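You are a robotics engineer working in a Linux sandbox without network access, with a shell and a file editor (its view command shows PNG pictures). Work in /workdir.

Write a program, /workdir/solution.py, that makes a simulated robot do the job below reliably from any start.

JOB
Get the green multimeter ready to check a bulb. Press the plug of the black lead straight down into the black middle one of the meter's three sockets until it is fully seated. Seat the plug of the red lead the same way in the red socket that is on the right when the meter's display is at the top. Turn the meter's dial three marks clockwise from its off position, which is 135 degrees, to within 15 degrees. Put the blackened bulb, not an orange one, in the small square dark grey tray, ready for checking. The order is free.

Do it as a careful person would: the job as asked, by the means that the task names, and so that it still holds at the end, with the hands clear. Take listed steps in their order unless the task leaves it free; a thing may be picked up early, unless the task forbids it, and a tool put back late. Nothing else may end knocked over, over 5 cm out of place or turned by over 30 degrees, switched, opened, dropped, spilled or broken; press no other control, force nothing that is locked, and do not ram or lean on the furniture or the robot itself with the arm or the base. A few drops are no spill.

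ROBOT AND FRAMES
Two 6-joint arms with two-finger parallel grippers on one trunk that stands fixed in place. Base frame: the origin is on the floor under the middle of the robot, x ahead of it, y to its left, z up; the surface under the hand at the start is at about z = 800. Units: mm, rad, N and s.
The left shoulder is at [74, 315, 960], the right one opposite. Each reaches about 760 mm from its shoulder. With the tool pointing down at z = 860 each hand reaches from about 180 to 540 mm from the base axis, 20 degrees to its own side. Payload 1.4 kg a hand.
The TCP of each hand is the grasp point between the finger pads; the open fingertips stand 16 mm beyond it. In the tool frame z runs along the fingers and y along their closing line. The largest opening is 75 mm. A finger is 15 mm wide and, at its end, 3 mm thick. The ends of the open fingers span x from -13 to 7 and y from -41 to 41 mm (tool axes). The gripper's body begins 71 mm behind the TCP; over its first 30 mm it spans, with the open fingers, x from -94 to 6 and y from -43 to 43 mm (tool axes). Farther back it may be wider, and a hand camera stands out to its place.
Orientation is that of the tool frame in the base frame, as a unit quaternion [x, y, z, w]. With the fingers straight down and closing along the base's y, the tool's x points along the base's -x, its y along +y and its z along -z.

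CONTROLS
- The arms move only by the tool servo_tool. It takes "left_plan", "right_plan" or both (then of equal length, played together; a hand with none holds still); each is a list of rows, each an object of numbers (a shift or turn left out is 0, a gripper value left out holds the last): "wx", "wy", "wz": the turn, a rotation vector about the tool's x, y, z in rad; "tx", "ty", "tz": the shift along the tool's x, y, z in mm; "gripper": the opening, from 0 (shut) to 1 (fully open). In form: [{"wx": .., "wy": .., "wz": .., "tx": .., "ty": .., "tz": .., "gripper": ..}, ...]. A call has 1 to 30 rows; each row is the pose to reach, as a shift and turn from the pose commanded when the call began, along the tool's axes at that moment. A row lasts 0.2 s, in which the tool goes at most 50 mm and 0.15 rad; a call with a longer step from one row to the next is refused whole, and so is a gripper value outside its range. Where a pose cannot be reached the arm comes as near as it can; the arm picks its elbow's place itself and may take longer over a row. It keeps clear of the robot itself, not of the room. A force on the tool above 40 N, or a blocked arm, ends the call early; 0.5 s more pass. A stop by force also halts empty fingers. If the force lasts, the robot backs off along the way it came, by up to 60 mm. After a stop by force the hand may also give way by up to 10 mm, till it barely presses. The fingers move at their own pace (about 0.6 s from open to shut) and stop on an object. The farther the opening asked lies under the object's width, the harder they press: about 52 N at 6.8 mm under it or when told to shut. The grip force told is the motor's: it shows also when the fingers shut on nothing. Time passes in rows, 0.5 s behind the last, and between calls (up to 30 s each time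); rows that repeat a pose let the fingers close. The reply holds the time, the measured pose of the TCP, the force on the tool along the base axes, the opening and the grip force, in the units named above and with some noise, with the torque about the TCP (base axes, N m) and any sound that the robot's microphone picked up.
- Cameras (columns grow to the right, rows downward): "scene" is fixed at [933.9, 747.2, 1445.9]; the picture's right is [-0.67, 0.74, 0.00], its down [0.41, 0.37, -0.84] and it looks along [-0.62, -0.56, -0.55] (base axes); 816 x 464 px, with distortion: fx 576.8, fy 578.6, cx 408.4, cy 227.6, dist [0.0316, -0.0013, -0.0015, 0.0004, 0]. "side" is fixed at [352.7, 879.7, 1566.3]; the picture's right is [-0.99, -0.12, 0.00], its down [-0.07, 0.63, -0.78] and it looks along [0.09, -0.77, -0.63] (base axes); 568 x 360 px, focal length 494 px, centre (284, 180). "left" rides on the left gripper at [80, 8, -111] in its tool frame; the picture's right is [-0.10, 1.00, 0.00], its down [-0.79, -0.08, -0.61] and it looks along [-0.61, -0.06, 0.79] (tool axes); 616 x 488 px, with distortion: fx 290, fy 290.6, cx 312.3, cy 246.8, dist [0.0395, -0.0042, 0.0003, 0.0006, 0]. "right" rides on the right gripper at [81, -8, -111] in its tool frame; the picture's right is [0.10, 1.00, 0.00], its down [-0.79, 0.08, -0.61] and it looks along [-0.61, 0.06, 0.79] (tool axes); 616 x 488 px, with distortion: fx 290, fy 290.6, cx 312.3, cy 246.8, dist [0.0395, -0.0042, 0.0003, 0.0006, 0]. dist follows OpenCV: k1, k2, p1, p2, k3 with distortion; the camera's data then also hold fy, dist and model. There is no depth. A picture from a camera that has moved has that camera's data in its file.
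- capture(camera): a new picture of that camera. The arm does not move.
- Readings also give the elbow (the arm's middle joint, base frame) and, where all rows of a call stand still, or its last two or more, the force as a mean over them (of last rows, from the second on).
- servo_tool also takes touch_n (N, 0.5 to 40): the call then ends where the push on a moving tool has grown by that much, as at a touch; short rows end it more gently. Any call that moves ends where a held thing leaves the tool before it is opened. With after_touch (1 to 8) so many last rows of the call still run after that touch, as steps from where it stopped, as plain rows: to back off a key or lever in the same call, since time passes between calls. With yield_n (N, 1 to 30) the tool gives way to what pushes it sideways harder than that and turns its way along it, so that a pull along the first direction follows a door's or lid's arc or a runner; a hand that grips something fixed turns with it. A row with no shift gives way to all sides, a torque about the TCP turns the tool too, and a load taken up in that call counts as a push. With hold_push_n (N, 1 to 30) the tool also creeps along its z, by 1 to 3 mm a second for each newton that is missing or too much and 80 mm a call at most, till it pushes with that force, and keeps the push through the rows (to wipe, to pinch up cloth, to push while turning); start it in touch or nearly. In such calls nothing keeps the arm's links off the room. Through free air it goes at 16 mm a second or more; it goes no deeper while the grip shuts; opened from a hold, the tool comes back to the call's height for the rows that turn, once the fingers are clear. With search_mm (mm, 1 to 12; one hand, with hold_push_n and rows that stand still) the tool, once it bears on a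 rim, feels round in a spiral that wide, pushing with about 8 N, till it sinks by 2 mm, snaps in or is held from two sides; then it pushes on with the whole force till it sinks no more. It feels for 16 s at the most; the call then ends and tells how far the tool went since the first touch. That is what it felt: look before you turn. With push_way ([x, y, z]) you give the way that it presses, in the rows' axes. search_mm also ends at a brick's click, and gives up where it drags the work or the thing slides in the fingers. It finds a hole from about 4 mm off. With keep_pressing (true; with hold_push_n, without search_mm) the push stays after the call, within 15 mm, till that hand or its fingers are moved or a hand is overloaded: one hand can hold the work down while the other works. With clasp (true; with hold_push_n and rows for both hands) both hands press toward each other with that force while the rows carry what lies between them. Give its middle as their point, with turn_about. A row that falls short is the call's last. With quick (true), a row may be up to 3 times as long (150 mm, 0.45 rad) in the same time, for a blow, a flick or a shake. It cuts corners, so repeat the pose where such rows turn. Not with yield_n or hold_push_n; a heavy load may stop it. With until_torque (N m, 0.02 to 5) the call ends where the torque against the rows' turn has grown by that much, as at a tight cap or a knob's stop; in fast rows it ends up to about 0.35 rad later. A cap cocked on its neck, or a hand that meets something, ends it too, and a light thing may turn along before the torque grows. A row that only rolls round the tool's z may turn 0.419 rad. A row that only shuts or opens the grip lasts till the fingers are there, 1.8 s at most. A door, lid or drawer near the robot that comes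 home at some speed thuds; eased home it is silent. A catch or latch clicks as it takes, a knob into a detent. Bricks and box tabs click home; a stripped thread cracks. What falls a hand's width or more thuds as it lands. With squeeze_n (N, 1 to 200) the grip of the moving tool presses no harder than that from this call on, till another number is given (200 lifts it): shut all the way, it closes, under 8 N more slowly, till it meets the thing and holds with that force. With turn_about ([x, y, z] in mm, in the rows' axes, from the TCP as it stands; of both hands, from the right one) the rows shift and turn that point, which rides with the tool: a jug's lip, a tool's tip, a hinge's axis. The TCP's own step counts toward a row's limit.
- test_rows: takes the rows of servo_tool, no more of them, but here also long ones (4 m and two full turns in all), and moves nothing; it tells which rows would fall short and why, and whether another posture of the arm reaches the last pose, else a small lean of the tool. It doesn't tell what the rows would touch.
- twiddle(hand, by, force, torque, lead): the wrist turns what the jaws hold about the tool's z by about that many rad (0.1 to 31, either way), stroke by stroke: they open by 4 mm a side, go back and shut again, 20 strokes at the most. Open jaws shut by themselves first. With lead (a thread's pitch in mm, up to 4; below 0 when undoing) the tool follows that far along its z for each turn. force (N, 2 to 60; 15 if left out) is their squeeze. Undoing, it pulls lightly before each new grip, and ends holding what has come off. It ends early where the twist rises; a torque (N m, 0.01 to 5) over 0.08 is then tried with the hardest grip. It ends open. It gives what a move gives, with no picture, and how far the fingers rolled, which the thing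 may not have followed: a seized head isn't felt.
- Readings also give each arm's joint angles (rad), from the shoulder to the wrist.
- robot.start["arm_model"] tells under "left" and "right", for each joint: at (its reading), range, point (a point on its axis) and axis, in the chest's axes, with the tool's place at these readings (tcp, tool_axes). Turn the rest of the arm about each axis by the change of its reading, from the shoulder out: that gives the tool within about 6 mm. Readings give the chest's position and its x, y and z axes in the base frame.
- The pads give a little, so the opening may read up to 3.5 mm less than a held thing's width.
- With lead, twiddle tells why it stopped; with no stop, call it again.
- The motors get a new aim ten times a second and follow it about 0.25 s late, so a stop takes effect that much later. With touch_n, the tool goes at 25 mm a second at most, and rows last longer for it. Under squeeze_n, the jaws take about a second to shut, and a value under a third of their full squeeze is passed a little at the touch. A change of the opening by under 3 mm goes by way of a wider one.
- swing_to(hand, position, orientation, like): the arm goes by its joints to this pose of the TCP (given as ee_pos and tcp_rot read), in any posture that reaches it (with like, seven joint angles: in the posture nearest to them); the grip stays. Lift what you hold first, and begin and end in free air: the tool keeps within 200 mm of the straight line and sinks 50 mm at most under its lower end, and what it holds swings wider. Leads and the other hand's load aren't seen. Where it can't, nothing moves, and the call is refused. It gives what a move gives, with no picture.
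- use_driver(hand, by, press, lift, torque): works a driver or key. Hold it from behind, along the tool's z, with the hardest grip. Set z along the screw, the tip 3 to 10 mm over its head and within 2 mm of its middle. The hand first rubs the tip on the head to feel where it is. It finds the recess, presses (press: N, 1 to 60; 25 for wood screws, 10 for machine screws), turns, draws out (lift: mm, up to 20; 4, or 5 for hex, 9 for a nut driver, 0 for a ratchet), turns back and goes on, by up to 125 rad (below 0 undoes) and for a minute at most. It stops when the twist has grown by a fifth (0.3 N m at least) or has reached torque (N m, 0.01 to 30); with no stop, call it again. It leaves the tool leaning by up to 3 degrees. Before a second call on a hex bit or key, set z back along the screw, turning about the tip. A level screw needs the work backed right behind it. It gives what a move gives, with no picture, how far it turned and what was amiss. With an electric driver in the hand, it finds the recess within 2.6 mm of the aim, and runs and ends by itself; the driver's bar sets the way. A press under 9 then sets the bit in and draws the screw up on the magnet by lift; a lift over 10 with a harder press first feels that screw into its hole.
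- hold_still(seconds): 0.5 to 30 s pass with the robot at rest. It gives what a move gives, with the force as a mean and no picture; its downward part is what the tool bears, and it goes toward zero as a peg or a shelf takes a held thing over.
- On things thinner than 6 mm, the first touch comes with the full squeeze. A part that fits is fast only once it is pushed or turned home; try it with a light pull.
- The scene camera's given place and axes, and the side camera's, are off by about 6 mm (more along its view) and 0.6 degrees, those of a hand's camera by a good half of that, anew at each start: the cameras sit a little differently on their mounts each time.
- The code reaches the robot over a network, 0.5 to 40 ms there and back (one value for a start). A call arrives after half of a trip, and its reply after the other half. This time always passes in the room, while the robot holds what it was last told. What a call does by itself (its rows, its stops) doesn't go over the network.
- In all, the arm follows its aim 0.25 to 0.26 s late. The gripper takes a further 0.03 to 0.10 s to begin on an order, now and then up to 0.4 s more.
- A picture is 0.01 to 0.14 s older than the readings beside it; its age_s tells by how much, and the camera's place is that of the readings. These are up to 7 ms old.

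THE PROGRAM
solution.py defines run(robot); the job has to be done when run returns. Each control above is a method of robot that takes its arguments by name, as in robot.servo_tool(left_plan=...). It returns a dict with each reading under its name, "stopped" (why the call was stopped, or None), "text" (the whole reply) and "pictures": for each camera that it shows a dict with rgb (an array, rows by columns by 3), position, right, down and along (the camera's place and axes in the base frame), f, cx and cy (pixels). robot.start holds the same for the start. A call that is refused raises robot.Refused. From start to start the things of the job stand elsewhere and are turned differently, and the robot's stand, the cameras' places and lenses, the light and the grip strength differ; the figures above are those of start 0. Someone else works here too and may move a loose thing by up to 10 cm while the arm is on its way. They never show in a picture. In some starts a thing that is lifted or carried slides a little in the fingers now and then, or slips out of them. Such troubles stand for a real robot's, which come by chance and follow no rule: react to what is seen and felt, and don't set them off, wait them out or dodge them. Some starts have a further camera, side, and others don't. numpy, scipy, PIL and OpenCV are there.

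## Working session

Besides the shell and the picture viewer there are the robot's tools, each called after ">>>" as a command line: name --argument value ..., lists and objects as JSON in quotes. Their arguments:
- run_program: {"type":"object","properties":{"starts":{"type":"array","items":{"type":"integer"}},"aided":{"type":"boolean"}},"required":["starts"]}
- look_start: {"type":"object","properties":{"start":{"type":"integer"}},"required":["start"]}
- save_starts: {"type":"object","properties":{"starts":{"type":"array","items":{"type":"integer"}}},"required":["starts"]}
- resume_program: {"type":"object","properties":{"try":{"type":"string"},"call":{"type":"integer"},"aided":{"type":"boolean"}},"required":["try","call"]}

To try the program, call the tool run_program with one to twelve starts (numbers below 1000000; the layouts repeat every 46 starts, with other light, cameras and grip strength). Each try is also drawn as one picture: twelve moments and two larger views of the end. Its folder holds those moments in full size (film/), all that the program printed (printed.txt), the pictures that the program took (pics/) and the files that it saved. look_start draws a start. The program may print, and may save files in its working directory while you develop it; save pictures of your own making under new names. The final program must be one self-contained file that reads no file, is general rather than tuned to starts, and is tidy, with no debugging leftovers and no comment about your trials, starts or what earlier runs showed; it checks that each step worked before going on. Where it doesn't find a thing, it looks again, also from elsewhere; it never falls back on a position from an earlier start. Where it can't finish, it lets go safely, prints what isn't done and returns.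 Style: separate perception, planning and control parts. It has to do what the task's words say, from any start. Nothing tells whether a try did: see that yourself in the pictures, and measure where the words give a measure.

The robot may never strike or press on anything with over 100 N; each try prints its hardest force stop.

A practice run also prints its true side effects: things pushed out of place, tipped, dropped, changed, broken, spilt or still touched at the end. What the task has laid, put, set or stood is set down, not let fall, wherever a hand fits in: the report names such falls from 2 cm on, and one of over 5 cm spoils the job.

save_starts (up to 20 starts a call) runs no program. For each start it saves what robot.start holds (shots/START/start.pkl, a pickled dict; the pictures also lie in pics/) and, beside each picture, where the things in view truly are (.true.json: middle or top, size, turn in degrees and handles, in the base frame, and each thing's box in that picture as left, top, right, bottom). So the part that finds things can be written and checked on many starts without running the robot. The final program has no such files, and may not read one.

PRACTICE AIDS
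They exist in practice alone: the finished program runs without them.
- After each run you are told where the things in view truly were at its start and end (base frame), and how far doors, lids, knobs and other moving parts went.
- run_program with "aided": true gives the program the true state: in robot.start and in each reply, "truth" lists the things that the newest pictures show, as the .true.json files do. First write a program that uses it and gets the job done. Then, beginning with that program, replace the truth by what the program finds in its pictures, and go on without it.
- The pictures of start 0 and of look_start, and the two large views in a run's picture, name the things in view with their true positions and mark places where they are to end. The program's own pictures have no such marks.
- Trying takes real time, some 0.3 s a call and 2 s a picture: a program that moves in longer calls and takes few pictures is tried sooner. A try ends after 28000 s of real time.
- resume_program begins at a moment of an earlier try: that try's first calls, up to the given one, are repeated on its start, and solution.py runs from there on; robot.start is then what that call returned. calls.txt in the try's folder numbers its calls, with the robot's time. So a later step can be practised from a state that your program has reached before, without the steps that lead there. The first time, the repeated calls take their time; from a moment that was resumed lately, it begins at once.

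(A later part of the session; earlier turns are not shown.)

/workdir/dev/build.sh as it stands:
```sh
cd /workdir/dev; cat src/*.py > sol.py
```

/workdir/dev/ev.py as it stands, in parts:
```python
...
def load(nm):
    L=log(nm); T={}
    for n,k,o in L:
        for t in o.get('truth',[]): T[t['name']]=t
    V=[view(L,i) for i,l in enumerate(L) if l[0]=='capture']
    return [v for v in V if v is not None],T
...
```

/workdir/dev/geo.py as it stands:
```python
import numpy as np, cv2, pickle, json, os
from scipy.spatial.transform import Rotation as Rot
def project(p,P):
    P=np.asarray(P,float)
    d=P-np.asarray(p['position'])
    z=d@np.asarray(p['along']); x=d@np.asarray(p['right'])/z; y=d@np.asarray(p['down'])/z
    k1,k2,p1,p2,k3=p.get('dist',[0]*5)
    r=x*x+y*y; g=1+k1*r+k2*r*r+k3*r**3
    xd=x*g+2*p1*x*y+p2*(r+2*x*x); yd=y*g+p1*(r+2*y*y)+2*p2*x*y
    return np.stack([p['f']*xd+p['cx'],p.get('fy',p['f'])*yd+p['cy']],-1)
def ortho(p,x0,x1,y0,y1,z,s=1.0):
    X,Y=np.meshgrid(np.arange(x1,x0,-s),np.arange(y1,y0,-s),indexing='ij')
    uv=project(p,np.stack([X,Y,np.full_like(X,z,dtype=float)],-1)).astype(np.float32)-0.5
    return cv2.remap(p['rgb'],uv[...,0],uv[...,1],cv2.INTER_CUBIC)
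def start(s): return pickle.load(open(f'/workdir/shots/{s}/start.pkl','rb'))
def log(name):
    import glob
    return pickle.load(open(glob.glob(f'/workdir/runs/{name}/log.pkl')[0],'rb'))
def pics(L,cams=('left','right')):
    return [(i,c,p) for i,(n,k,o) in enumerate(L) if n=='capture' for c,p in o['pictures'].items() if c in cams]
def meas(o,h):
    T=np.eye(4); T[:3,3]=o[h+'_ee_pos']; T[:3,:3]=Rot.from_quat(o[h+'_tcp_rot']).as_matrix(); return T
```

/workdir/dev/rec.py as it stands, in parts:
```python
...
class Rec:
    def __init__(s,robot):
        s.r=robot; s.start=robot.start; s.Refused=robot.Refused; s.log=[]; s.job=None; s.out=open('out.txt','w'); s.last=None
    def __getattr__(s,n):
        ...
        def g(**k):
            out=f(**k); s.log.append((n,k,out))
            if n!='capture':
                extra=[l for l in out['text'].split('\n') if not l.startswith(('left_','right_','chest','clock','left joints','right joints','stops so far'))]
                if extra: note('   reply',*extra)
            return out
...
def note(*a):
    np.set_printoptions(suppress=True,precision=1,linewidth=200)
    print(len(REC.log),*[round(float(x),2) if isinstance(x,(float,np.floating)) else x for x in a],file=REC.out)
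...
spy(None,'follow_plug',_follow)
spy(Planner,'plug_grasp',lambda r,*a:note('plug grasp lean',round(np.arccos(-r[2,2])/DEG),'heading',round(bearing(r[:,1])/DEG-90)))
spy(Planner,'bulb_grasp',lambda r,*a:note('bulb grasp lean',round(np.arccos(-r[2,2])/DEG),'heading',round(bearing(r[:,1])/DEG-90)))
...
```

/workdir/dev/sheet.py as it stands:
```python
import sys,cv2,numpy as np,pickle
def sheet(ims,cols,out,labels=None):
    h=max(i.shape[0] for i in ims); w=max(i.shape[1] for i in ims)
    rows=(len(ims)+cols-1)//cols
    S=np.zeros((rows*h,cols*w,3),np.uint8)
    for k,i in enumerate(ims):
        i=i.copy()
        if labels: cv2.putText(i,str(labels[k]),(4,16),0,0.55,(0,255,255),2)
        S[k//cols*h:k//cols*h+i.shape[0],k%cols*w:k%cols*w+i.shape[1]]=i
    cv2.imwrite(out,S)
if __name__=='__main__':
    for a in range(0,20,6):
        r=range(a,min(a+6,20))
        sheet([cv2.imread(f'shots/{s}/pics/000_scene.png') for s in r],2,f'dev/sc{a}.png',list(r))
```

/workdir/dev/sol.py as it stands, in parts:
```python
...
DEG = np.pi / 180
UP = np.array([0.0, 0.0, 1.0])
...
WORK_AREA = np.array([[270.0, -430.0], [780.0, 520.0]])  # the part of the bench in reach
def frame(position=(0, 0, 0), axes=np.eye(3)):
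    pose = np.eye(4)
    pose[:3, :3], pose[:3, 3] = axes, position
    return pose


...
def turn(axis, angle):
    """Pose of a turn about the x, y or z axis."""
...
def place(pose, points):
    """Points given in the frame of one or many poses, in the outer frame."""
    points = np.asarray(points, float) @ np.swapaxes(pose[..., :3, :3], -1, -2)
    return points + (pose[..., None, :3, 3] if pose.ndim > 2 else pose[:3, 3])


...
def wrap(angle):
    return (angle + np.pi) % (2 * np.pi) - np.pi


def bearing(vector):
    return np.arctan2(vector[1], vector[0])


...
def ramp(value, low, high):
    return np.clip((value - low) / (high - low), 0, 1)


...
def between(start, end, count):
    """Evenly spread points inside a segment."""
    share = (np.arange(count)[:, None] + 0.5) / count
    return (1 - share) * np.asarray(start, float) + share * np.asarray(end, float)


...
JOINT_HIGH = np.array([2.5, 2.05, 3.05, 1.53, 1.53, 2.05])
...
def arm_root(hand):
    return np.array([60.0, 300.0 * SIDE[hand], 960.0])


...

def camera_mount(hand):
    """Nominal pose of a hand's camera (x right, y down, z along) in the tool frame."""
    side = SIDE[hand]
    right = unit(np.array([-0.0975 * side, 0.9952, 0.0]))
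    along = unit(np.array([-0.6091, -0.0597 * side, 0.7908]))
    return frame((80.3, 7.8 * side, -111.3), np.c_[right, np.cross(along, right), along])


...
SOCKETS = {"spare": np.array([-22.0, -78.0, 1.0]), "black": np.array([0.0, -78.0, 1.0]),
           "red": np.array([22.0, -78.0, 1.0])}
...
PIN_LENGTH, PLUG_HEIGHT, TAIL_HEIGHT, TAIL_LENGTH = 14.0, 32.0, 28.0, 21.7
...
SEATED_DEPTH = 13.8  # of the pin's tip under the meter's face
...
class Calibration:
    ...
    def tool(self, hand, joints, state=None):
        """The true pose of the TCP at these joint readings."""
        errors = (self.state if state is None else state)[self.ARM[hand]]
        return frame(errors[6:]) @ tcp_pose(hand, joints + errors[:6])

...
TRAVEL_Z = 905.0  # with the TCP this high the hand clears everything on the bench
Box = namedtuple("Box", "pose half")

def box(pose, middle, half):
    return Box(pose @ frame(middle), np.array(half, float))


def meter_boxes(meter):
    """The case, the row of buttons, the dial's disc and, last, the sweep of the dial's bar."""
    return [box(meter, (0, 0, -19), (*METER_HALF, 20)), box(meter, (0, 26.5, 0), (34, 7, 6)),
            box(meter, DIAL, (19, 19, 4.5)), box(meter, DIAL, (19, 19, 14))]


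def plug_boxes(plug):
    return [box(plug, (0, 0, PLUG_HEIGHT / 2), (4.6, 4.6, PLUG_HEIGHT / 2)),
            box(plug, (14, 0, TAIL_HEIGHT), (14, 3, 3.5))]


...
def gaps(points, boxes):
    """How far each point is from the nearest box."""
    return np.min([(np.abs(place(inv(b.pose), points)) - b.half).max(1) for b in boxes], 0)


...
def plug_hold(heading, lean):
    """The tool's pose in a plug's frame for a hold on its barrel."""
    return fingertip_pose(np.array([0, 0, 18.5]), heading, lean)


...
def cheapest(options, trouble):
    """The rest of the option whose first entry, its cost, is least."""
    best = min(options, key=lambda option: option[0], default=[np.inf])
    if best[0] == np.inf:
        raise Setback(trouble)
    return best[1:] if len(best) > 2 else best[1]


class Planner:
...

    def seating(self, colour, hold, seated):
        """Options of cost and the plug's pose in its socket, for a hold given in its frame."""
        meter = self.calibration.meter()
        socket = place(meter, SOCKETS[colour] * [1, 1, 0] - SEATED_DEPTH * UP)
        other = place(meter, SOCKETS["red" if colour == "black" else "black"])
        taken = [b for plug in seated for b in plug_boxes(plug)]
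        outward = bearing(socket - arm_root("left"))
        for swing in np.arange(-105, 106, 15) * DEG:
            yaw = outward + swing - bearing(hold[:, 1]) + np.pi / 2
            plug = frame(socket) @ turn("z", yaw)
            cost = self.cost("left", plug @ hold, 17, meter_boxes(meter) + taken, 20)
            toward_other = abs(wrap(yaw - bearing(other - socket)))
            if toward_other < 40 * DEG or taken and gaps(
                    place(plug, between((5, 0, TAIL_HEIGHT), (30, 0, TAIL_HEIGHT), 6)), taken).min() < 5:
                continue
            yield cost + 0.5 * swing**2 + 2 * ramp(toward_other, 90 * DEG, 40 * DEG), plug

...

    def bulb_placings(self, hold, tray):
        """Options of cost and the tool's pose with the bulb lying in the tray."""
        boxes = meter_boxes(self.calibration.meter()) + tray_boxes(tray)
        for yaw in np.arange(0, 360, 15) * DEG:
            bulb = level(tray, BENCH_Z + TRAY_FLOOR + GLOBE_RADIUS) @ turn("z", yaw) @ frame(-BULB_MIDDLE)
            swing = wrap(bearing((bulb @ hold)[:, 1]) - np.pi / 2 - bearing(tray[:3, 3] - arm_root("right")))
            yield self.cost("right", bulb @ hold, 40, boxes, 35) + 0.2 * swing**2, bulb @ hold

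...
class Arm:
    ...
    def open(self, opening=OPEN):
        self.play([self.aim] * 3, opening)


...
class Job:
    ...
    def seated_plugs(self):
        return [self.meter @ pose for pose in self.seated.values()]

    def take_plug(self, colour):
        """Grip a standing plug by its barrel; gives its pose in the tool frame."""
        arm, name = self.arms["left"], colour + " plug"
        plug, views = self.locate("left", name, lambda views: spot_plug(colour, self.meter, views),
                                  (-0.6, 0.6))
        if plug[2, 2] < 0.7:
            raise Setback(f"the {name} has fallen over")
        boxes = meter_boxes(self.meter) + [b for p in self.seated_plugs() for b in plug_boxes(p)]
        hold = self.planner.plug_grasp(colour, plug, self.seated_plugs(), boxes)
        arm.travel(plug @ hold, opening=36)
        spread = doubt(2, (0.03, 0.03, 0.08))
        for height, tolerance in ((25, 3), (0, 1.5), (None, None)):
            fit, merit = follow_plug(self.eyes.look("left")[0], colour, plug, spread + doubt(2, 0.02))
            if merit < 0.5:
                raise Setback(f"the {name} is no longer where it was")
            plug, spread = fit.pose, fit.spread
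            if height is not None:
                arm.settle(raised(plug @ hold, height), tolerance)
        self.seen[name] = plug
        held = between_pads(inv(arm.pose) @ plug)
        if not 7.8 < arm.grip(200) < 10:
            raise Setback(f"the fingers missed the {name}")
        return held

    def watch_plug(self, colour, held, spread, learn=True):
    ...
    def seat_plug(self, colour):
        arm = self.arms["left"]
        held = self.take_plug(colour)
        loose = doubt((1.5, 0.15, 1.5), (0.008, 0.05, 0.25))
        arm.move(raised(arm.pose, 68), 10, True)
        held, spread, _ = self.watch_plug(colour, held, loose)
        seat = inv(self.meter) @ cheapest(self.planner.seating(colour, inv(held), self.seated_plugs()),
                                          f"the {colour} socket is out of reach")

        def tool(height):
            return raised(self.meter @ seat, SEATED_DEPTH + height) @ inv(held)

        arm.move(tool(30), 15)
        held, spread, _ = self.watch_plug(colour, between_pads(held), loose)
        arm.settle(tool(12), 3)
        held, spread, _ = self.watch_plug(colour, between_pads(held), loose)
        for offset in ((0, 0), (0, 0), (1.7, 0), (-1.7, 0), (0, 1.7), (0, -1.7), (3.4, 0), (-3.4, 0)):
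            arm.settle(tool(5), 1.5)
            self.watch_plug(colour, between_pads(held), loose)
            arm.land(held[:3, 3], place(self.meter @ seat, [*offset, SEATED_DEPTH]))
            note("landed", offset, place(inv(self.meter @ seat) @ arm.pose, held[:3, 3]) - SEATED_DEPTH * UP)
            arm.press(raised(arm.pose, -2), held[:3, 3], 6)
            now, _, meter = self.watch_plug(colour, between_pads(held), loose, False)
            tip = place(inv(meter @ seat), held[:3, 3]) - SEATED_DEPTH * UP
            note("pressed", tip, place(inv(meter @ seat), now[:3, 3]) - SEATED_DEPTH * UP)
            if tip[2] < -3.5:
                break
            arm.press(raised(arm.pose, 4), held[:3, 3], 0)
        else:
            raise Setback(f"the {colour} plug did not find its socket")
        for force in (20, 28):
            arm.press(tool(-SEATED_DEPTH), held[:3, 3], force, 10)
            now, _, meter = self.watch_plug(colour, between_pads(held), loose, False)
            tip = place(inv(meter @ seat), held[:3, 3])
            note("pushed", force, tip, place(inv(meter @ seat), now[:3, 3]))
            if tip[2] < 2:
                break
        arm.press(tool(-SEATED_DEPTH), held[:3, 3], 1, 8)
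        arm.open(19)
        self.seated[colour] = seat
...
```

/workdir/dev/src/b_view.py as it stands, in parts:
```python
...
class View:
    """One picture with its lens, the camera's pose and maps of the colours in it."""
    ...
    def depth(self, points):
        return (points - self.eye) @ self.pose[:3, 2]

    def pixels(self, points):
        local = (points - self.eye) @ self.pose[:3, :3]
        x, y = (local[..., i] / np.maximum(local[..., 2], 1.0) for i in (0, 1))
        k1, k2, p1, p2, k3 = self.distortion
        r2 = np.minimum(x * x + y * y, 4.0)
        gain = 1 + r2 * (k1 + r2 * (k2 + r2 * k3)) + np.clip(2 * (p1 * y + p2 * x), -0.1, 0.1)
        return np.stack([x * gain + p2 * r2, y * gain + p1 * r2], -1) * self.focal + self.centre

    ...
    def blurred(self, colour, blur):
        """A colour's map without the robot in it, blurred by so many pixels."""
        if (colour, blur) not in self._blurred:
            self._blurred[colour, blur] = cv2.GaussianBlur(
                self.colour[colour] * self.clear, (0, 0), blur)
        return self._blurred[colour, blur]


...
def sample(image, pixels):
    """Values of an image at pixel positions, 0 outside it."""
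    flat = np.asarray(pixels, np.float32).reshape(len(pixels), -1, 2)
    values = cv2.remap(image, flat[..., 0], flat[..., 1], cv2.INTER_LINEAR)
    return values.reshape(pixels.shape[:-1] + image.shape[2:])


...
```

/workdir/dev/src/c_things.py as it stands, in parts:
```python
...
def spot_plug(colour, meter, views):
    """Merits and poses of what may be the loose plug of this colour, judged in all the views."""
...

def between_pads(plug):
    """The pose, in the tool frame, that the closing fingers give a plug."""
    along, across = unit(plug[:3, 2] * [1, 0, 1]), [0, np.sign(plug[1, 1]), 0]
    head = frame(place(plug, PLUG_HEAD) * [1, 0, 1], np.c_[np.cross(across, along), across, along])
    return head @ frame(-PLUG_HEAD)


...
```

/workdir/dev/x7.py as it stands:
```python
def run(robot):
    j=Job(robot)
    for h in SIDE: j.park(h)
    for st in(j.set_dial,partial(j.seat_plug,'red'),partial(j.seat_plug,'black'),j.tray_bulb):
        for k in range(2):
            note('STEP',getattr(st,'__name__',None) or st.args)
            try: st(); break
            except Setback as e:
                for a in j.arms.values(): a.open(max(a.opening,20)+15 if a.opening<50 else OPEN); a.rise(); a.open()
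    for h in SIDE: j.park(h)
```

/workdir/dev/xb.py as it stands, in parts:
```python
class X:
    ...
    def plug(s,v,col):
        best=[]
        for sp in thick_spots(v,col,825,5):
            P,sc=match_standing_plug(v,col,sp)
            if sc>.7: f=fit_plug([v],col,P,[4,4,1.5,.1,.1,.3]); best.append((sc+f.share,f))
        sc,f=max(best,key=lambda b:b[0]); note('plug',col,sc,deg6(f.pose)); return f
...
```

View /workdir/dev/a.png

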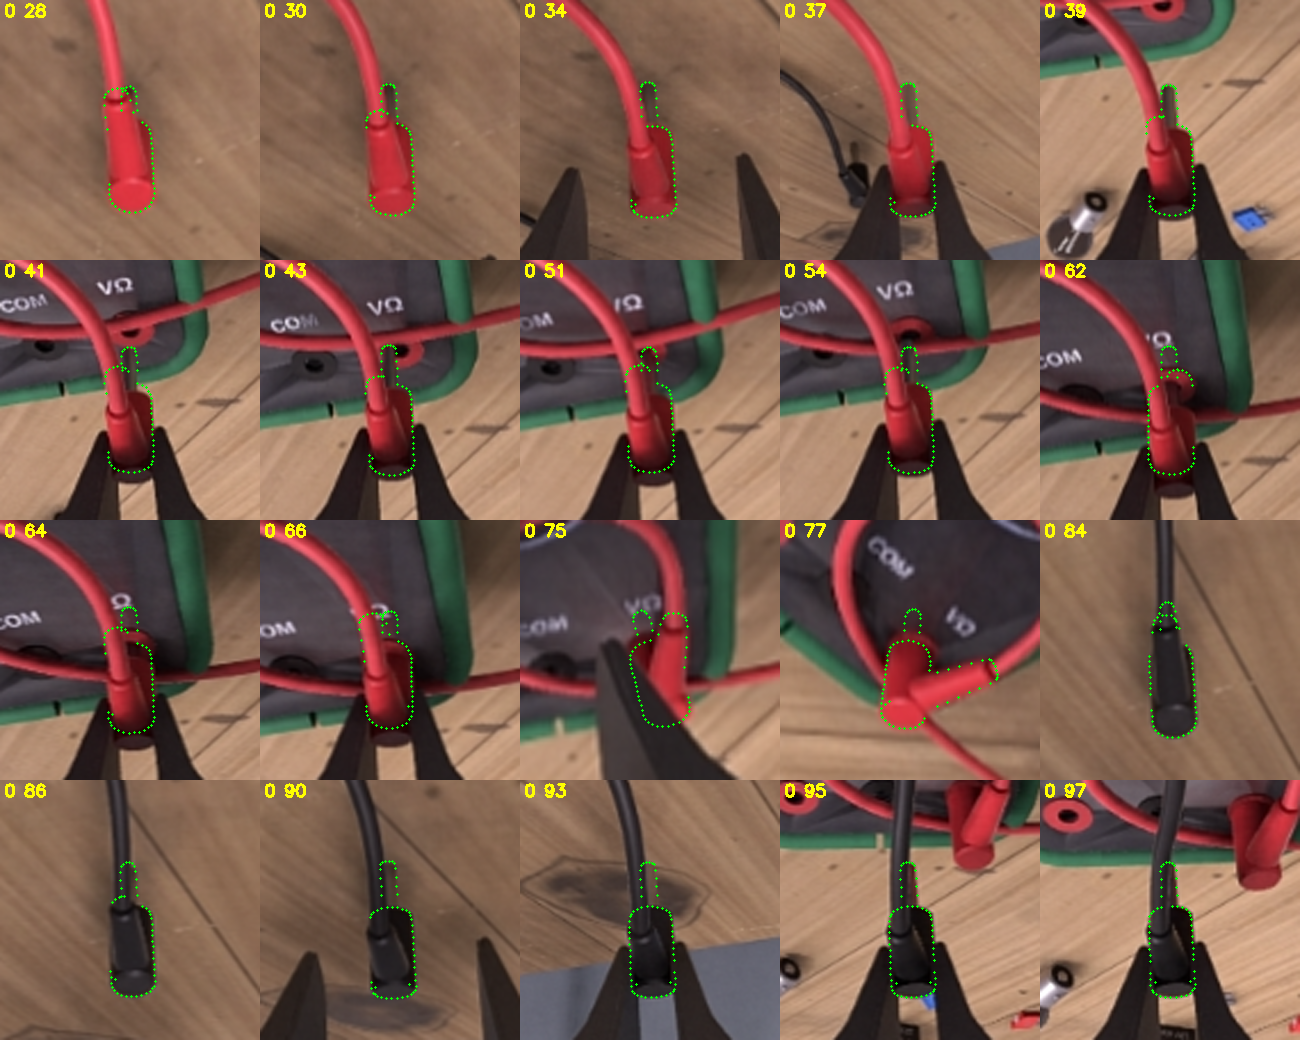

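```bash
cd /workdir/dev; ls ../runs/011_start0/film; cat > top.py <<'E'
from ev import *
import sys
# top views (ortho, from hand pictures) : run i,j,k
def top(v,z=815,s=1.4,box=(330,830,-20,480)):
    X,Y=np.meshgrid(np.arange(box[1],box[0],-s),np.arange(box[3],box[2],-s),indexing='ij')
    P=np.dstack([X,Y,np.full_like(X,z)]); im=sample(v.rgb,v.pixels(P))[...,::-1].copy(); im[v.depth(P)<30]=0; return im
E
python - <<'E'
import sys; sys.path.insert(0,'/workdir/dev')
from top import *
ims=[];lab=[]
for s in [x for x in range(25)][:24]:
    st=start(s); v=View(st['pictures']['scene']); ims.append(top(v,810,2.2,(330,900,-60,480))); lab.append(s)
sheet(ims,6,'/workdir/dev/a.png',lab)
E
```

```text
00_0s.png
01_19s.png
02_43s.png
03_78s.png
04_104s.png
05_123s.png
06_156s.png
07_198s.png
08_249s.png
09_328s.png
10_402s.png
11_465s.png
```

View /workdir/dev/a.png

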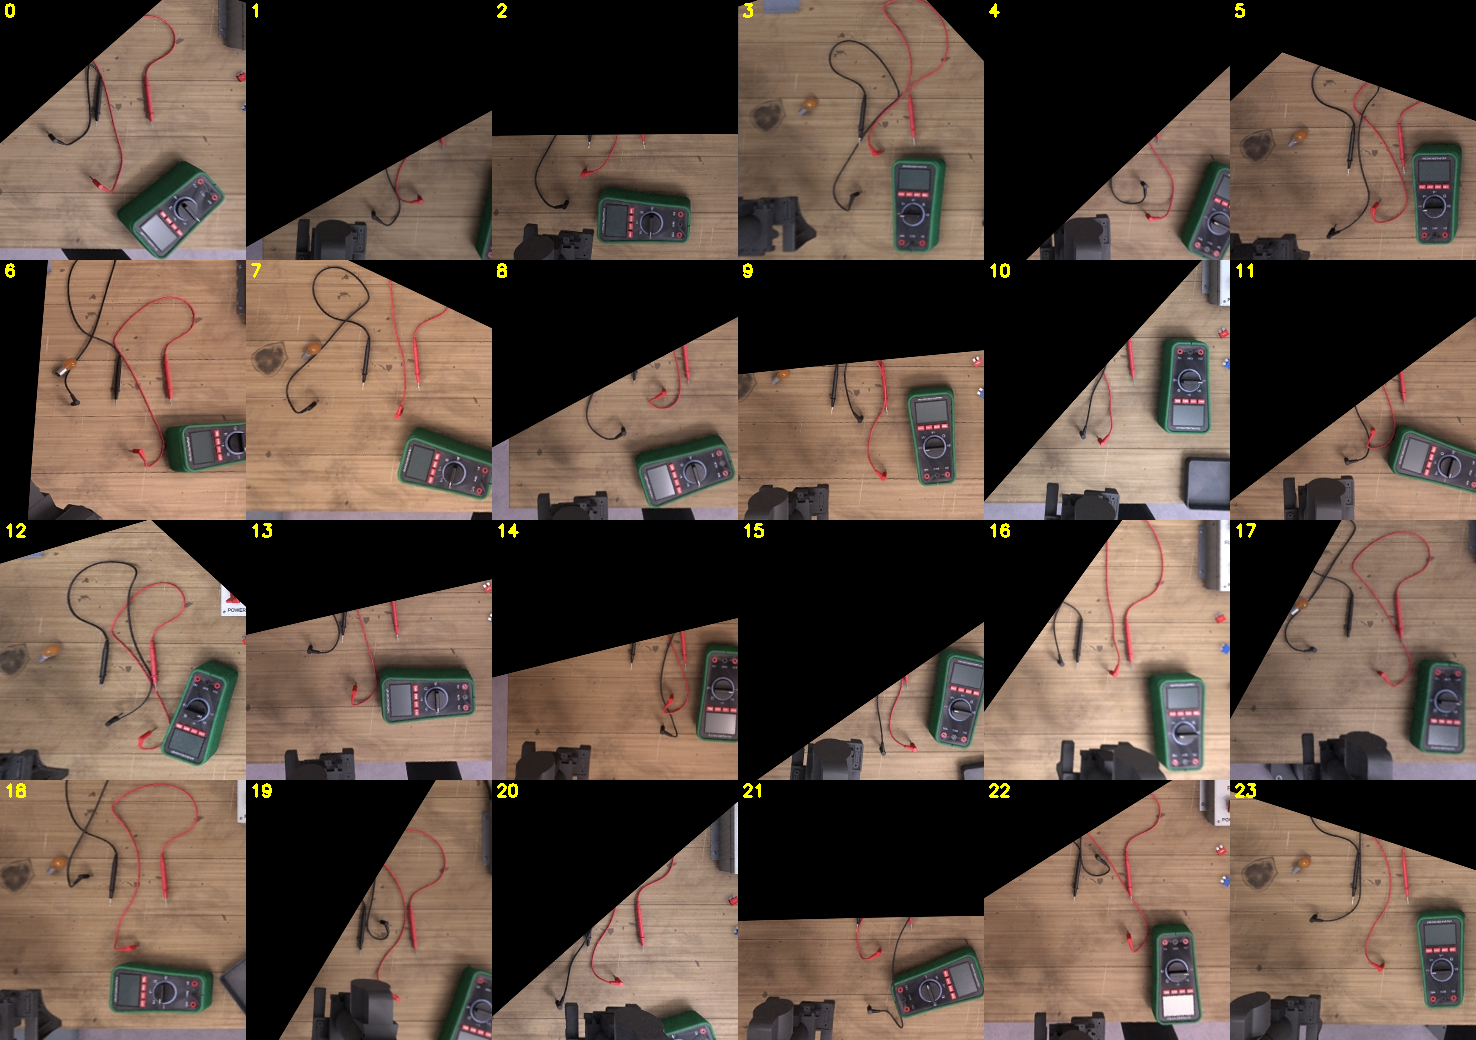

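View /workdir/runs/011_start0/film.png

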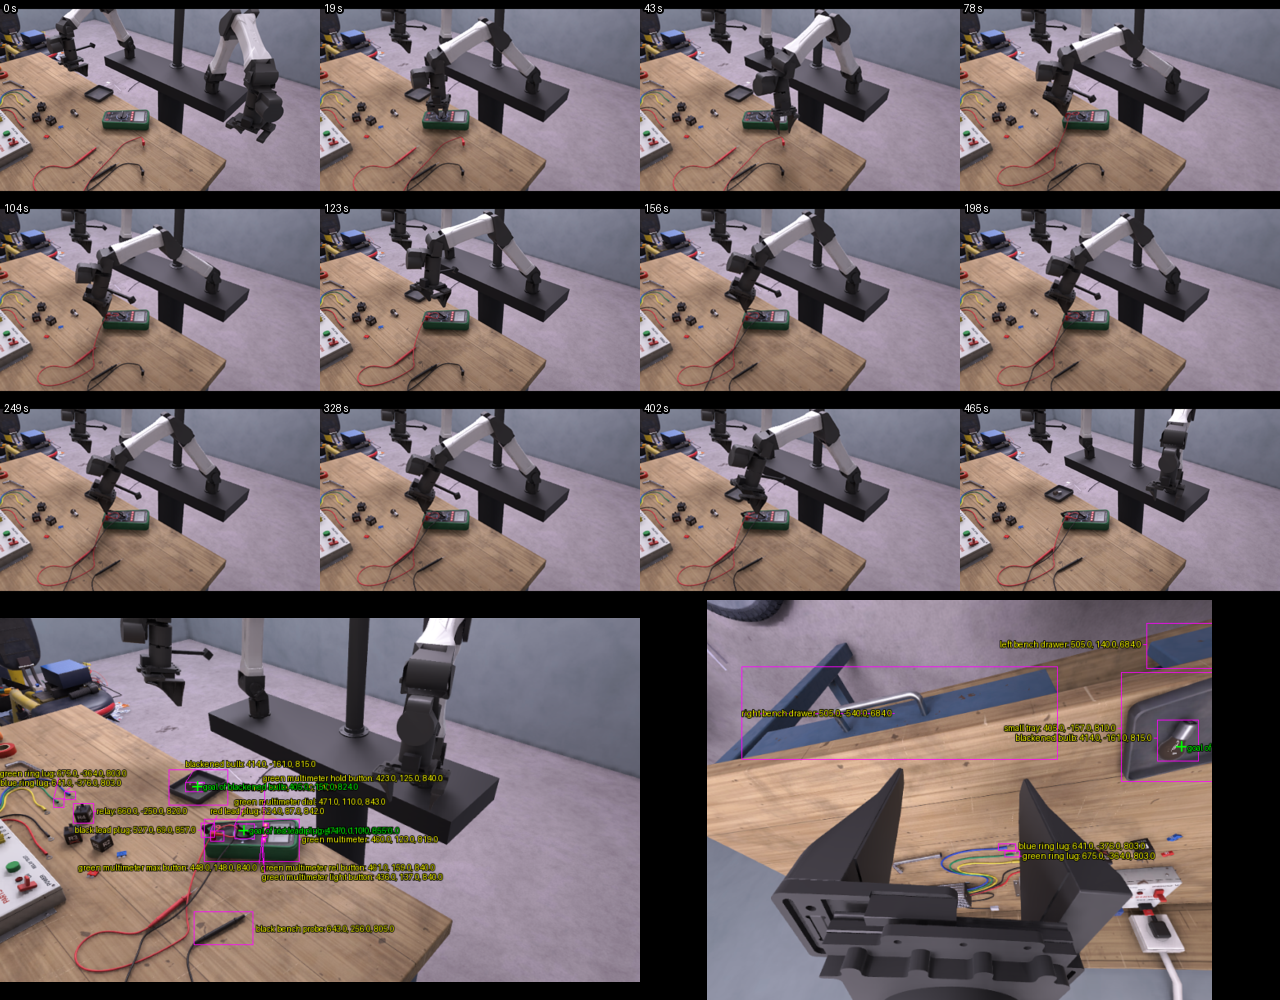

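```bash
cd /workdir/dev; python - <<'E'
s=open('src/c_things.py').read()
s=s.replace('''def between_pads''','''def tail_heading(views, colour, plug):
    """The heading of a standing plug's tail, counted round the way that its lead bends."""
    bends, share = np.linspace(-2.4, 2.4, 49), np.linspace(0, 1, 30)
    flat = TAIL_LENGTH + 2 * np.cumsum(np.exp(1j * np.outer(bends, share)), 1)
    height = np.broadcast_to(TAIL_HEIGHT - 24 * np.sin(1.4 * share)**2, flat.shape)
    paths = place(plug, np.dstack([flat.real, flat.imag, height]))
    bend = bends[sum(sample(view.blurred(colour, 4), view.pixels(paths)).sum(1)
                     for view in views).argmax()]
    return wrap(bearing(plug[:, 0]) + bend) - bend


def between_pads''')
open('src/c_things.py','w').write(s)
E
sh build.sh; cat > t.py <<'E'
from top import *
ims=[];lab=[]
for s in [0,1,5,6,7,9,11,12,14,20,31,32]:
    V,T=load(f'010_start{s}'); W=[v for v in V if v.cam=='left'][-4:-2]
    for c in('red','black'):
        m,P=max(spot_plug(c,V[-1].d['meter'],W),key=lambda c:c[0]); t=tail_heading(W,c,P); x,y=P[:2,3]
        ims.append(top(W[1],815,1.1,(x-90,x+130,y-110,y+110))); lab.append(f'{s}{c[0]} {t/DEG:.0f} {m:.2f}')
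sheet(ims,6,'a.png',lab)
E
python t.py
```

```text
(no output)
```

View /workdir/dev/a.png

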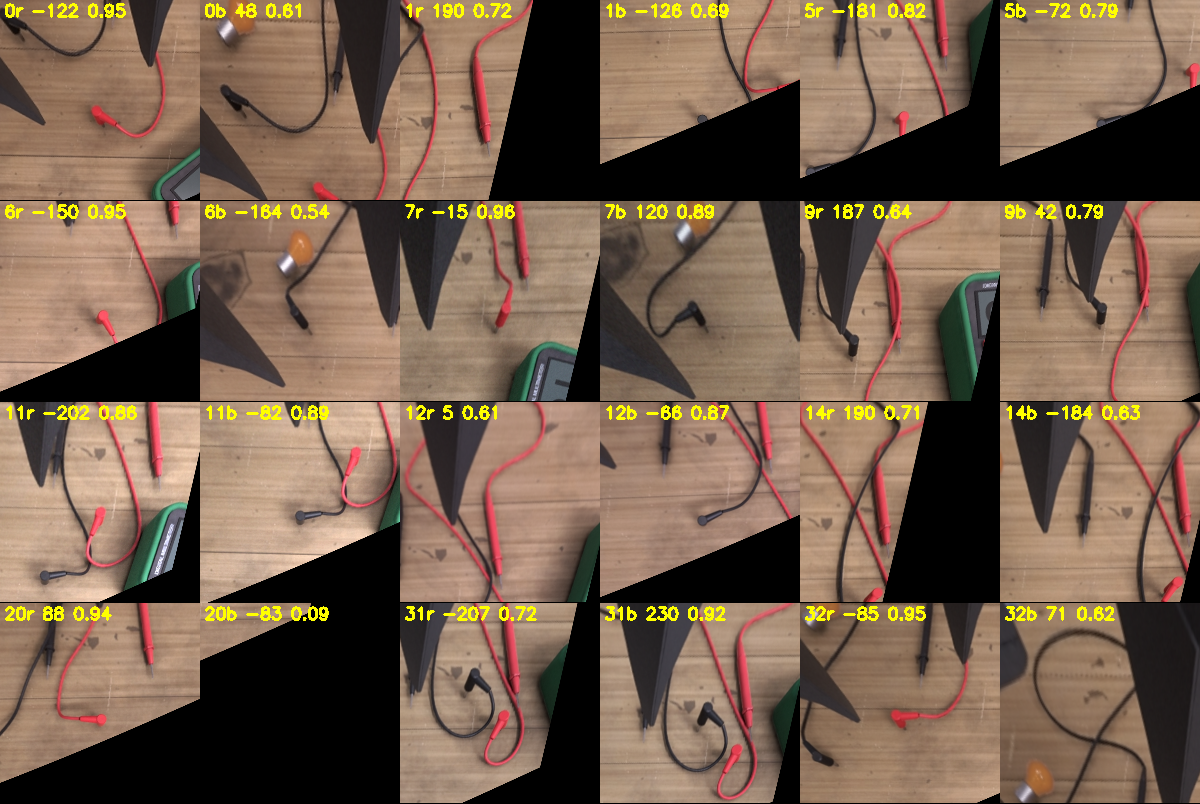

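```bash
cd /workdir/dev; python - <<'E'
s=open('src/e_planning.py').read()
i=s.index('    def seating'); j=s.index('    def bulb_placings')
s=s[:i]+'''    def seating(self, colour, hold, trail, seated):
        """Options of cost and the plug's pose in its socket, for a hold given in its frame.

        trail is the tail's heading less the hand's. The lead should run straight back to
        where it comes from: wound round, it would fall across the sockets."""
        meter = self.calibration.meter()
        socket = place(meter, SOCKETS[colour] * [1, 1, 0] - SEATED_DEPTH * UP)
        other = place(meter, SOCKETS["red" if colour == "black" else "black"])
        taken = [b for plug in seated for b in plug_boxes(plug)]
        outward = bearing(socket - arm_root("left"))
        for swing in np.arange(-110, 111, 10) * DEG:
            yaw = outward + swing - heading_of(hold)
            plug = frame(socket) @ turn("z", yaw)
            toward_other = abs(wrap(yaw - bearing(other - socket)))
            tail = place(plug, between((5, 0, TAIL_HEIGHT), (30, 0, TAIL_HEIGHT), 6))
            if toward_other > 40 * DEG and (not taken or gaps(tail, taken).min() > 5):
                wound = outward + swing + trail - bearing(LEADS_FROM - socket[:2])
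                cost = self.cost("left", plug @ hold, 17, meter_boxes(meter) + taken, 20)
                cost += 0.3 * swing**2 + 0.5 * wound**2 + 2 * ramp(toward_other, 90 * DEG, 40 * DEG)
                yield cost, plug

    def plug_grasp(self, colour, plug, tail, seated, boxes):
        """A hold on a standing plug that is good both for taking and for seating it, and its trail.

        The closing fingers turn a plug whose tail lies askew between them."""
        outward = bearing(plug[:3, 3] - arm_root("left"))
        options = []
        for trail, lean in product(np.arange(-2, 3) * np.pi, np.arange(5, 53, 4) * DEG):
            skews = [skew for skew in np.arange(-60, 61, 10) * DEG
                     if abs(tail + skew - trail - outward) < JOINT_HIGH[5]]
            seats = self.seating(colour, plug_hold(-trail, lean), trail, seated) if skews else ()
            later = min((cost for cost, _ in seats), default=np.inf)
            for skew in skews if later < np.inf else ():
                hold = plug_hold(skew - trail, lean)
                options.append((later + self.cost("left", plug @ hold, 36, boxes) + 8 * skew**2
                                + 3 * (lean - 25 * DEG)**2 + 0.5 * abs(trail), hold, trail))
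        return cheapest(options, f"no way to take the {colour} plug to its socket")

'''+s[j:]
s=s.replace('''Box = namedtuple''','''LEADS_FROM = np.array([WORK_AREA[1, 0], 250.0])  # the leads come from the far left of the bench
Box = namedtuple''')
s=s.replace("swing = wrap(bearing((bulb @ hold)[:, 1]) - np.pi / 2 - bearing","swing = wrap(heading_of(bulb @ hold) - bearing")
open('src/e_planning.py','w').write(s)
s=open('src/a_geometry.py').read()
s=s.replace('''def camera_mount''','''def heading_of(tool):
    return bearing(tool[:, 1]) - np.pi / 2


def camera_mount''')
open('src/a_geometry.py','w').write(s)

s=open('src/g_job.py').read()
s=s.replace("hold = self.planner.plug_grasp(colour, plug, self.seated_plugs(), boxes)","hold, trail = self.planner.plug_grasp(colour, plug, tail_heading(views, colour, plug), self.seated_plugs(), boxes)")
s=s.replace("        return held\n","        return held, trail\n").replace("held = self.take_plug","held, trail = self.take_plug").replace("inv(held), self.seated_plugs()","inv(held), trail, self.seated_plugs()")
s=s.replace("""            if tip[2] < -3.5:
                break
""","""            if tip[2] < -3.5:
                held = held @ frame(-tip * [1, 1, 0])
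                break
            if tap == 0:
                sight = held[:3, :3].T @ (held - self.eyes.mounts["left"])[:3, 3]
                held = held @ frame(sight / sight[2] * np.clip(-1.3 - tip[2], -2, 2) * min(1, abs(1.3 * sight[2] / sight[0])))
""").replace("for offset in ((0, 0), (0, 0), (1.7, 0), (-1.7, 0), (0, 1.7), (0, -1.7), (3.4, 0), (-3.4, 0)):","for tap, offset in enumerate(((0, 0), (0, 0), (1.7, 0), (-1.7, 0), (0, 1.7), (0, -1.7), (3.4, 0), (-3.4, 0))):")
open('src/g_job.py','w').write(s)
s=open('rec.py').read()
s=s.replace("note('plug grasp lean',round(np.arccos(-r[2,2])/DEG),'heading',round(bearing(r[:,1])/DEG-90))","note('plug grasp lean',round(np.arccos(-r[0][2,2])/DEG),'skew',round(wrap(heading_of(r[0])+r[1])/DEG),'trail',round(r[1]/DEG),'tail',round(a[3]/DEG))")
s=s.replace("""            if n!='capture':
""","""            for t in out.get('truth',[]):
                if any(w in t['name'] for w in('plug','bulb','tray','probe')) or t['name'].endswith('meter'):
                    o=s.tr.get(t['name']); c=np.array(t['centre'])
                    if o is None or norm(c-o[0])>6 or abs(t['tilt']-o[1])>8:
                        note('   TRUE',t['name'],t['centre'],t['yaw'],t['tilt']); s.tr[t['name']]=c,t['tilt']
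            if n!='capture':
""").replace("s.last=None","s.tr={}")
open('rec.py','w').write(s)
E
cat > go.sh <<'E'
cd /workdir/dev; sh build.sh; cat sol.py $1 rec.py > ../solution.py; python -m pyflakes ../solution.py 2>/dev/null | grep -v "imported but" ; python -c "import ast;ast.parse(open('../solution.py').read())"
E
sh go.sh x7.py; sed -n '/^2[0-9] /p;/^3[0-9] /p' ../runs/011_start16/out.txt | cut -c1-140 | sed 's/  */ /g'
```

```text
23 meter fit 185 0.93 [-1.1 0.7 -0.4 0.1 -0.1 0.1]
23 dial 134
23 STEP ('red',)
24 spot_plug red 1 0.89 [566. 202. 799. -1. 1. -24.] 0.89 [567. 203. 799. 0. 1. -23.]
26 meter fit 131 0.85 [ 3.6 0.1 -1. -0.1 0.1 -0.4]
28 meter fit none
28 spot_plug red 2 0.94 [578. 207. 801. 2. -1. -22.] 0.94 [578. 207. 801. 2. -1. -22.]
28 plug grasp lean 29 heading 0
30 meter fit 67 0.75 [-2.8 2.4 1.7 -0.4 0.2 0.1]
30 follow red 0.96 65 0.97 [-0. -0.6 -0.2 -0. -1.1 -0. ]
31 settled [-1. 0.2 -1.7]
32 meter fit 51 0.91 [-0.6 -0.4 0.9 -0.3 0.5 0.5]
32 follow red 0.95 65 0.96 [ 0.6 -1.2 -0.1 -0.9 -0.9 0.4]
35 settled [-1.3 0.5 -3. ]
36 meter fit none
36 follow red 0.49 24 0.37 [-0. -0.2 -0.1 1.5 -0.2 0. ]
36 SETBACK the red plug is no longer where it was
```

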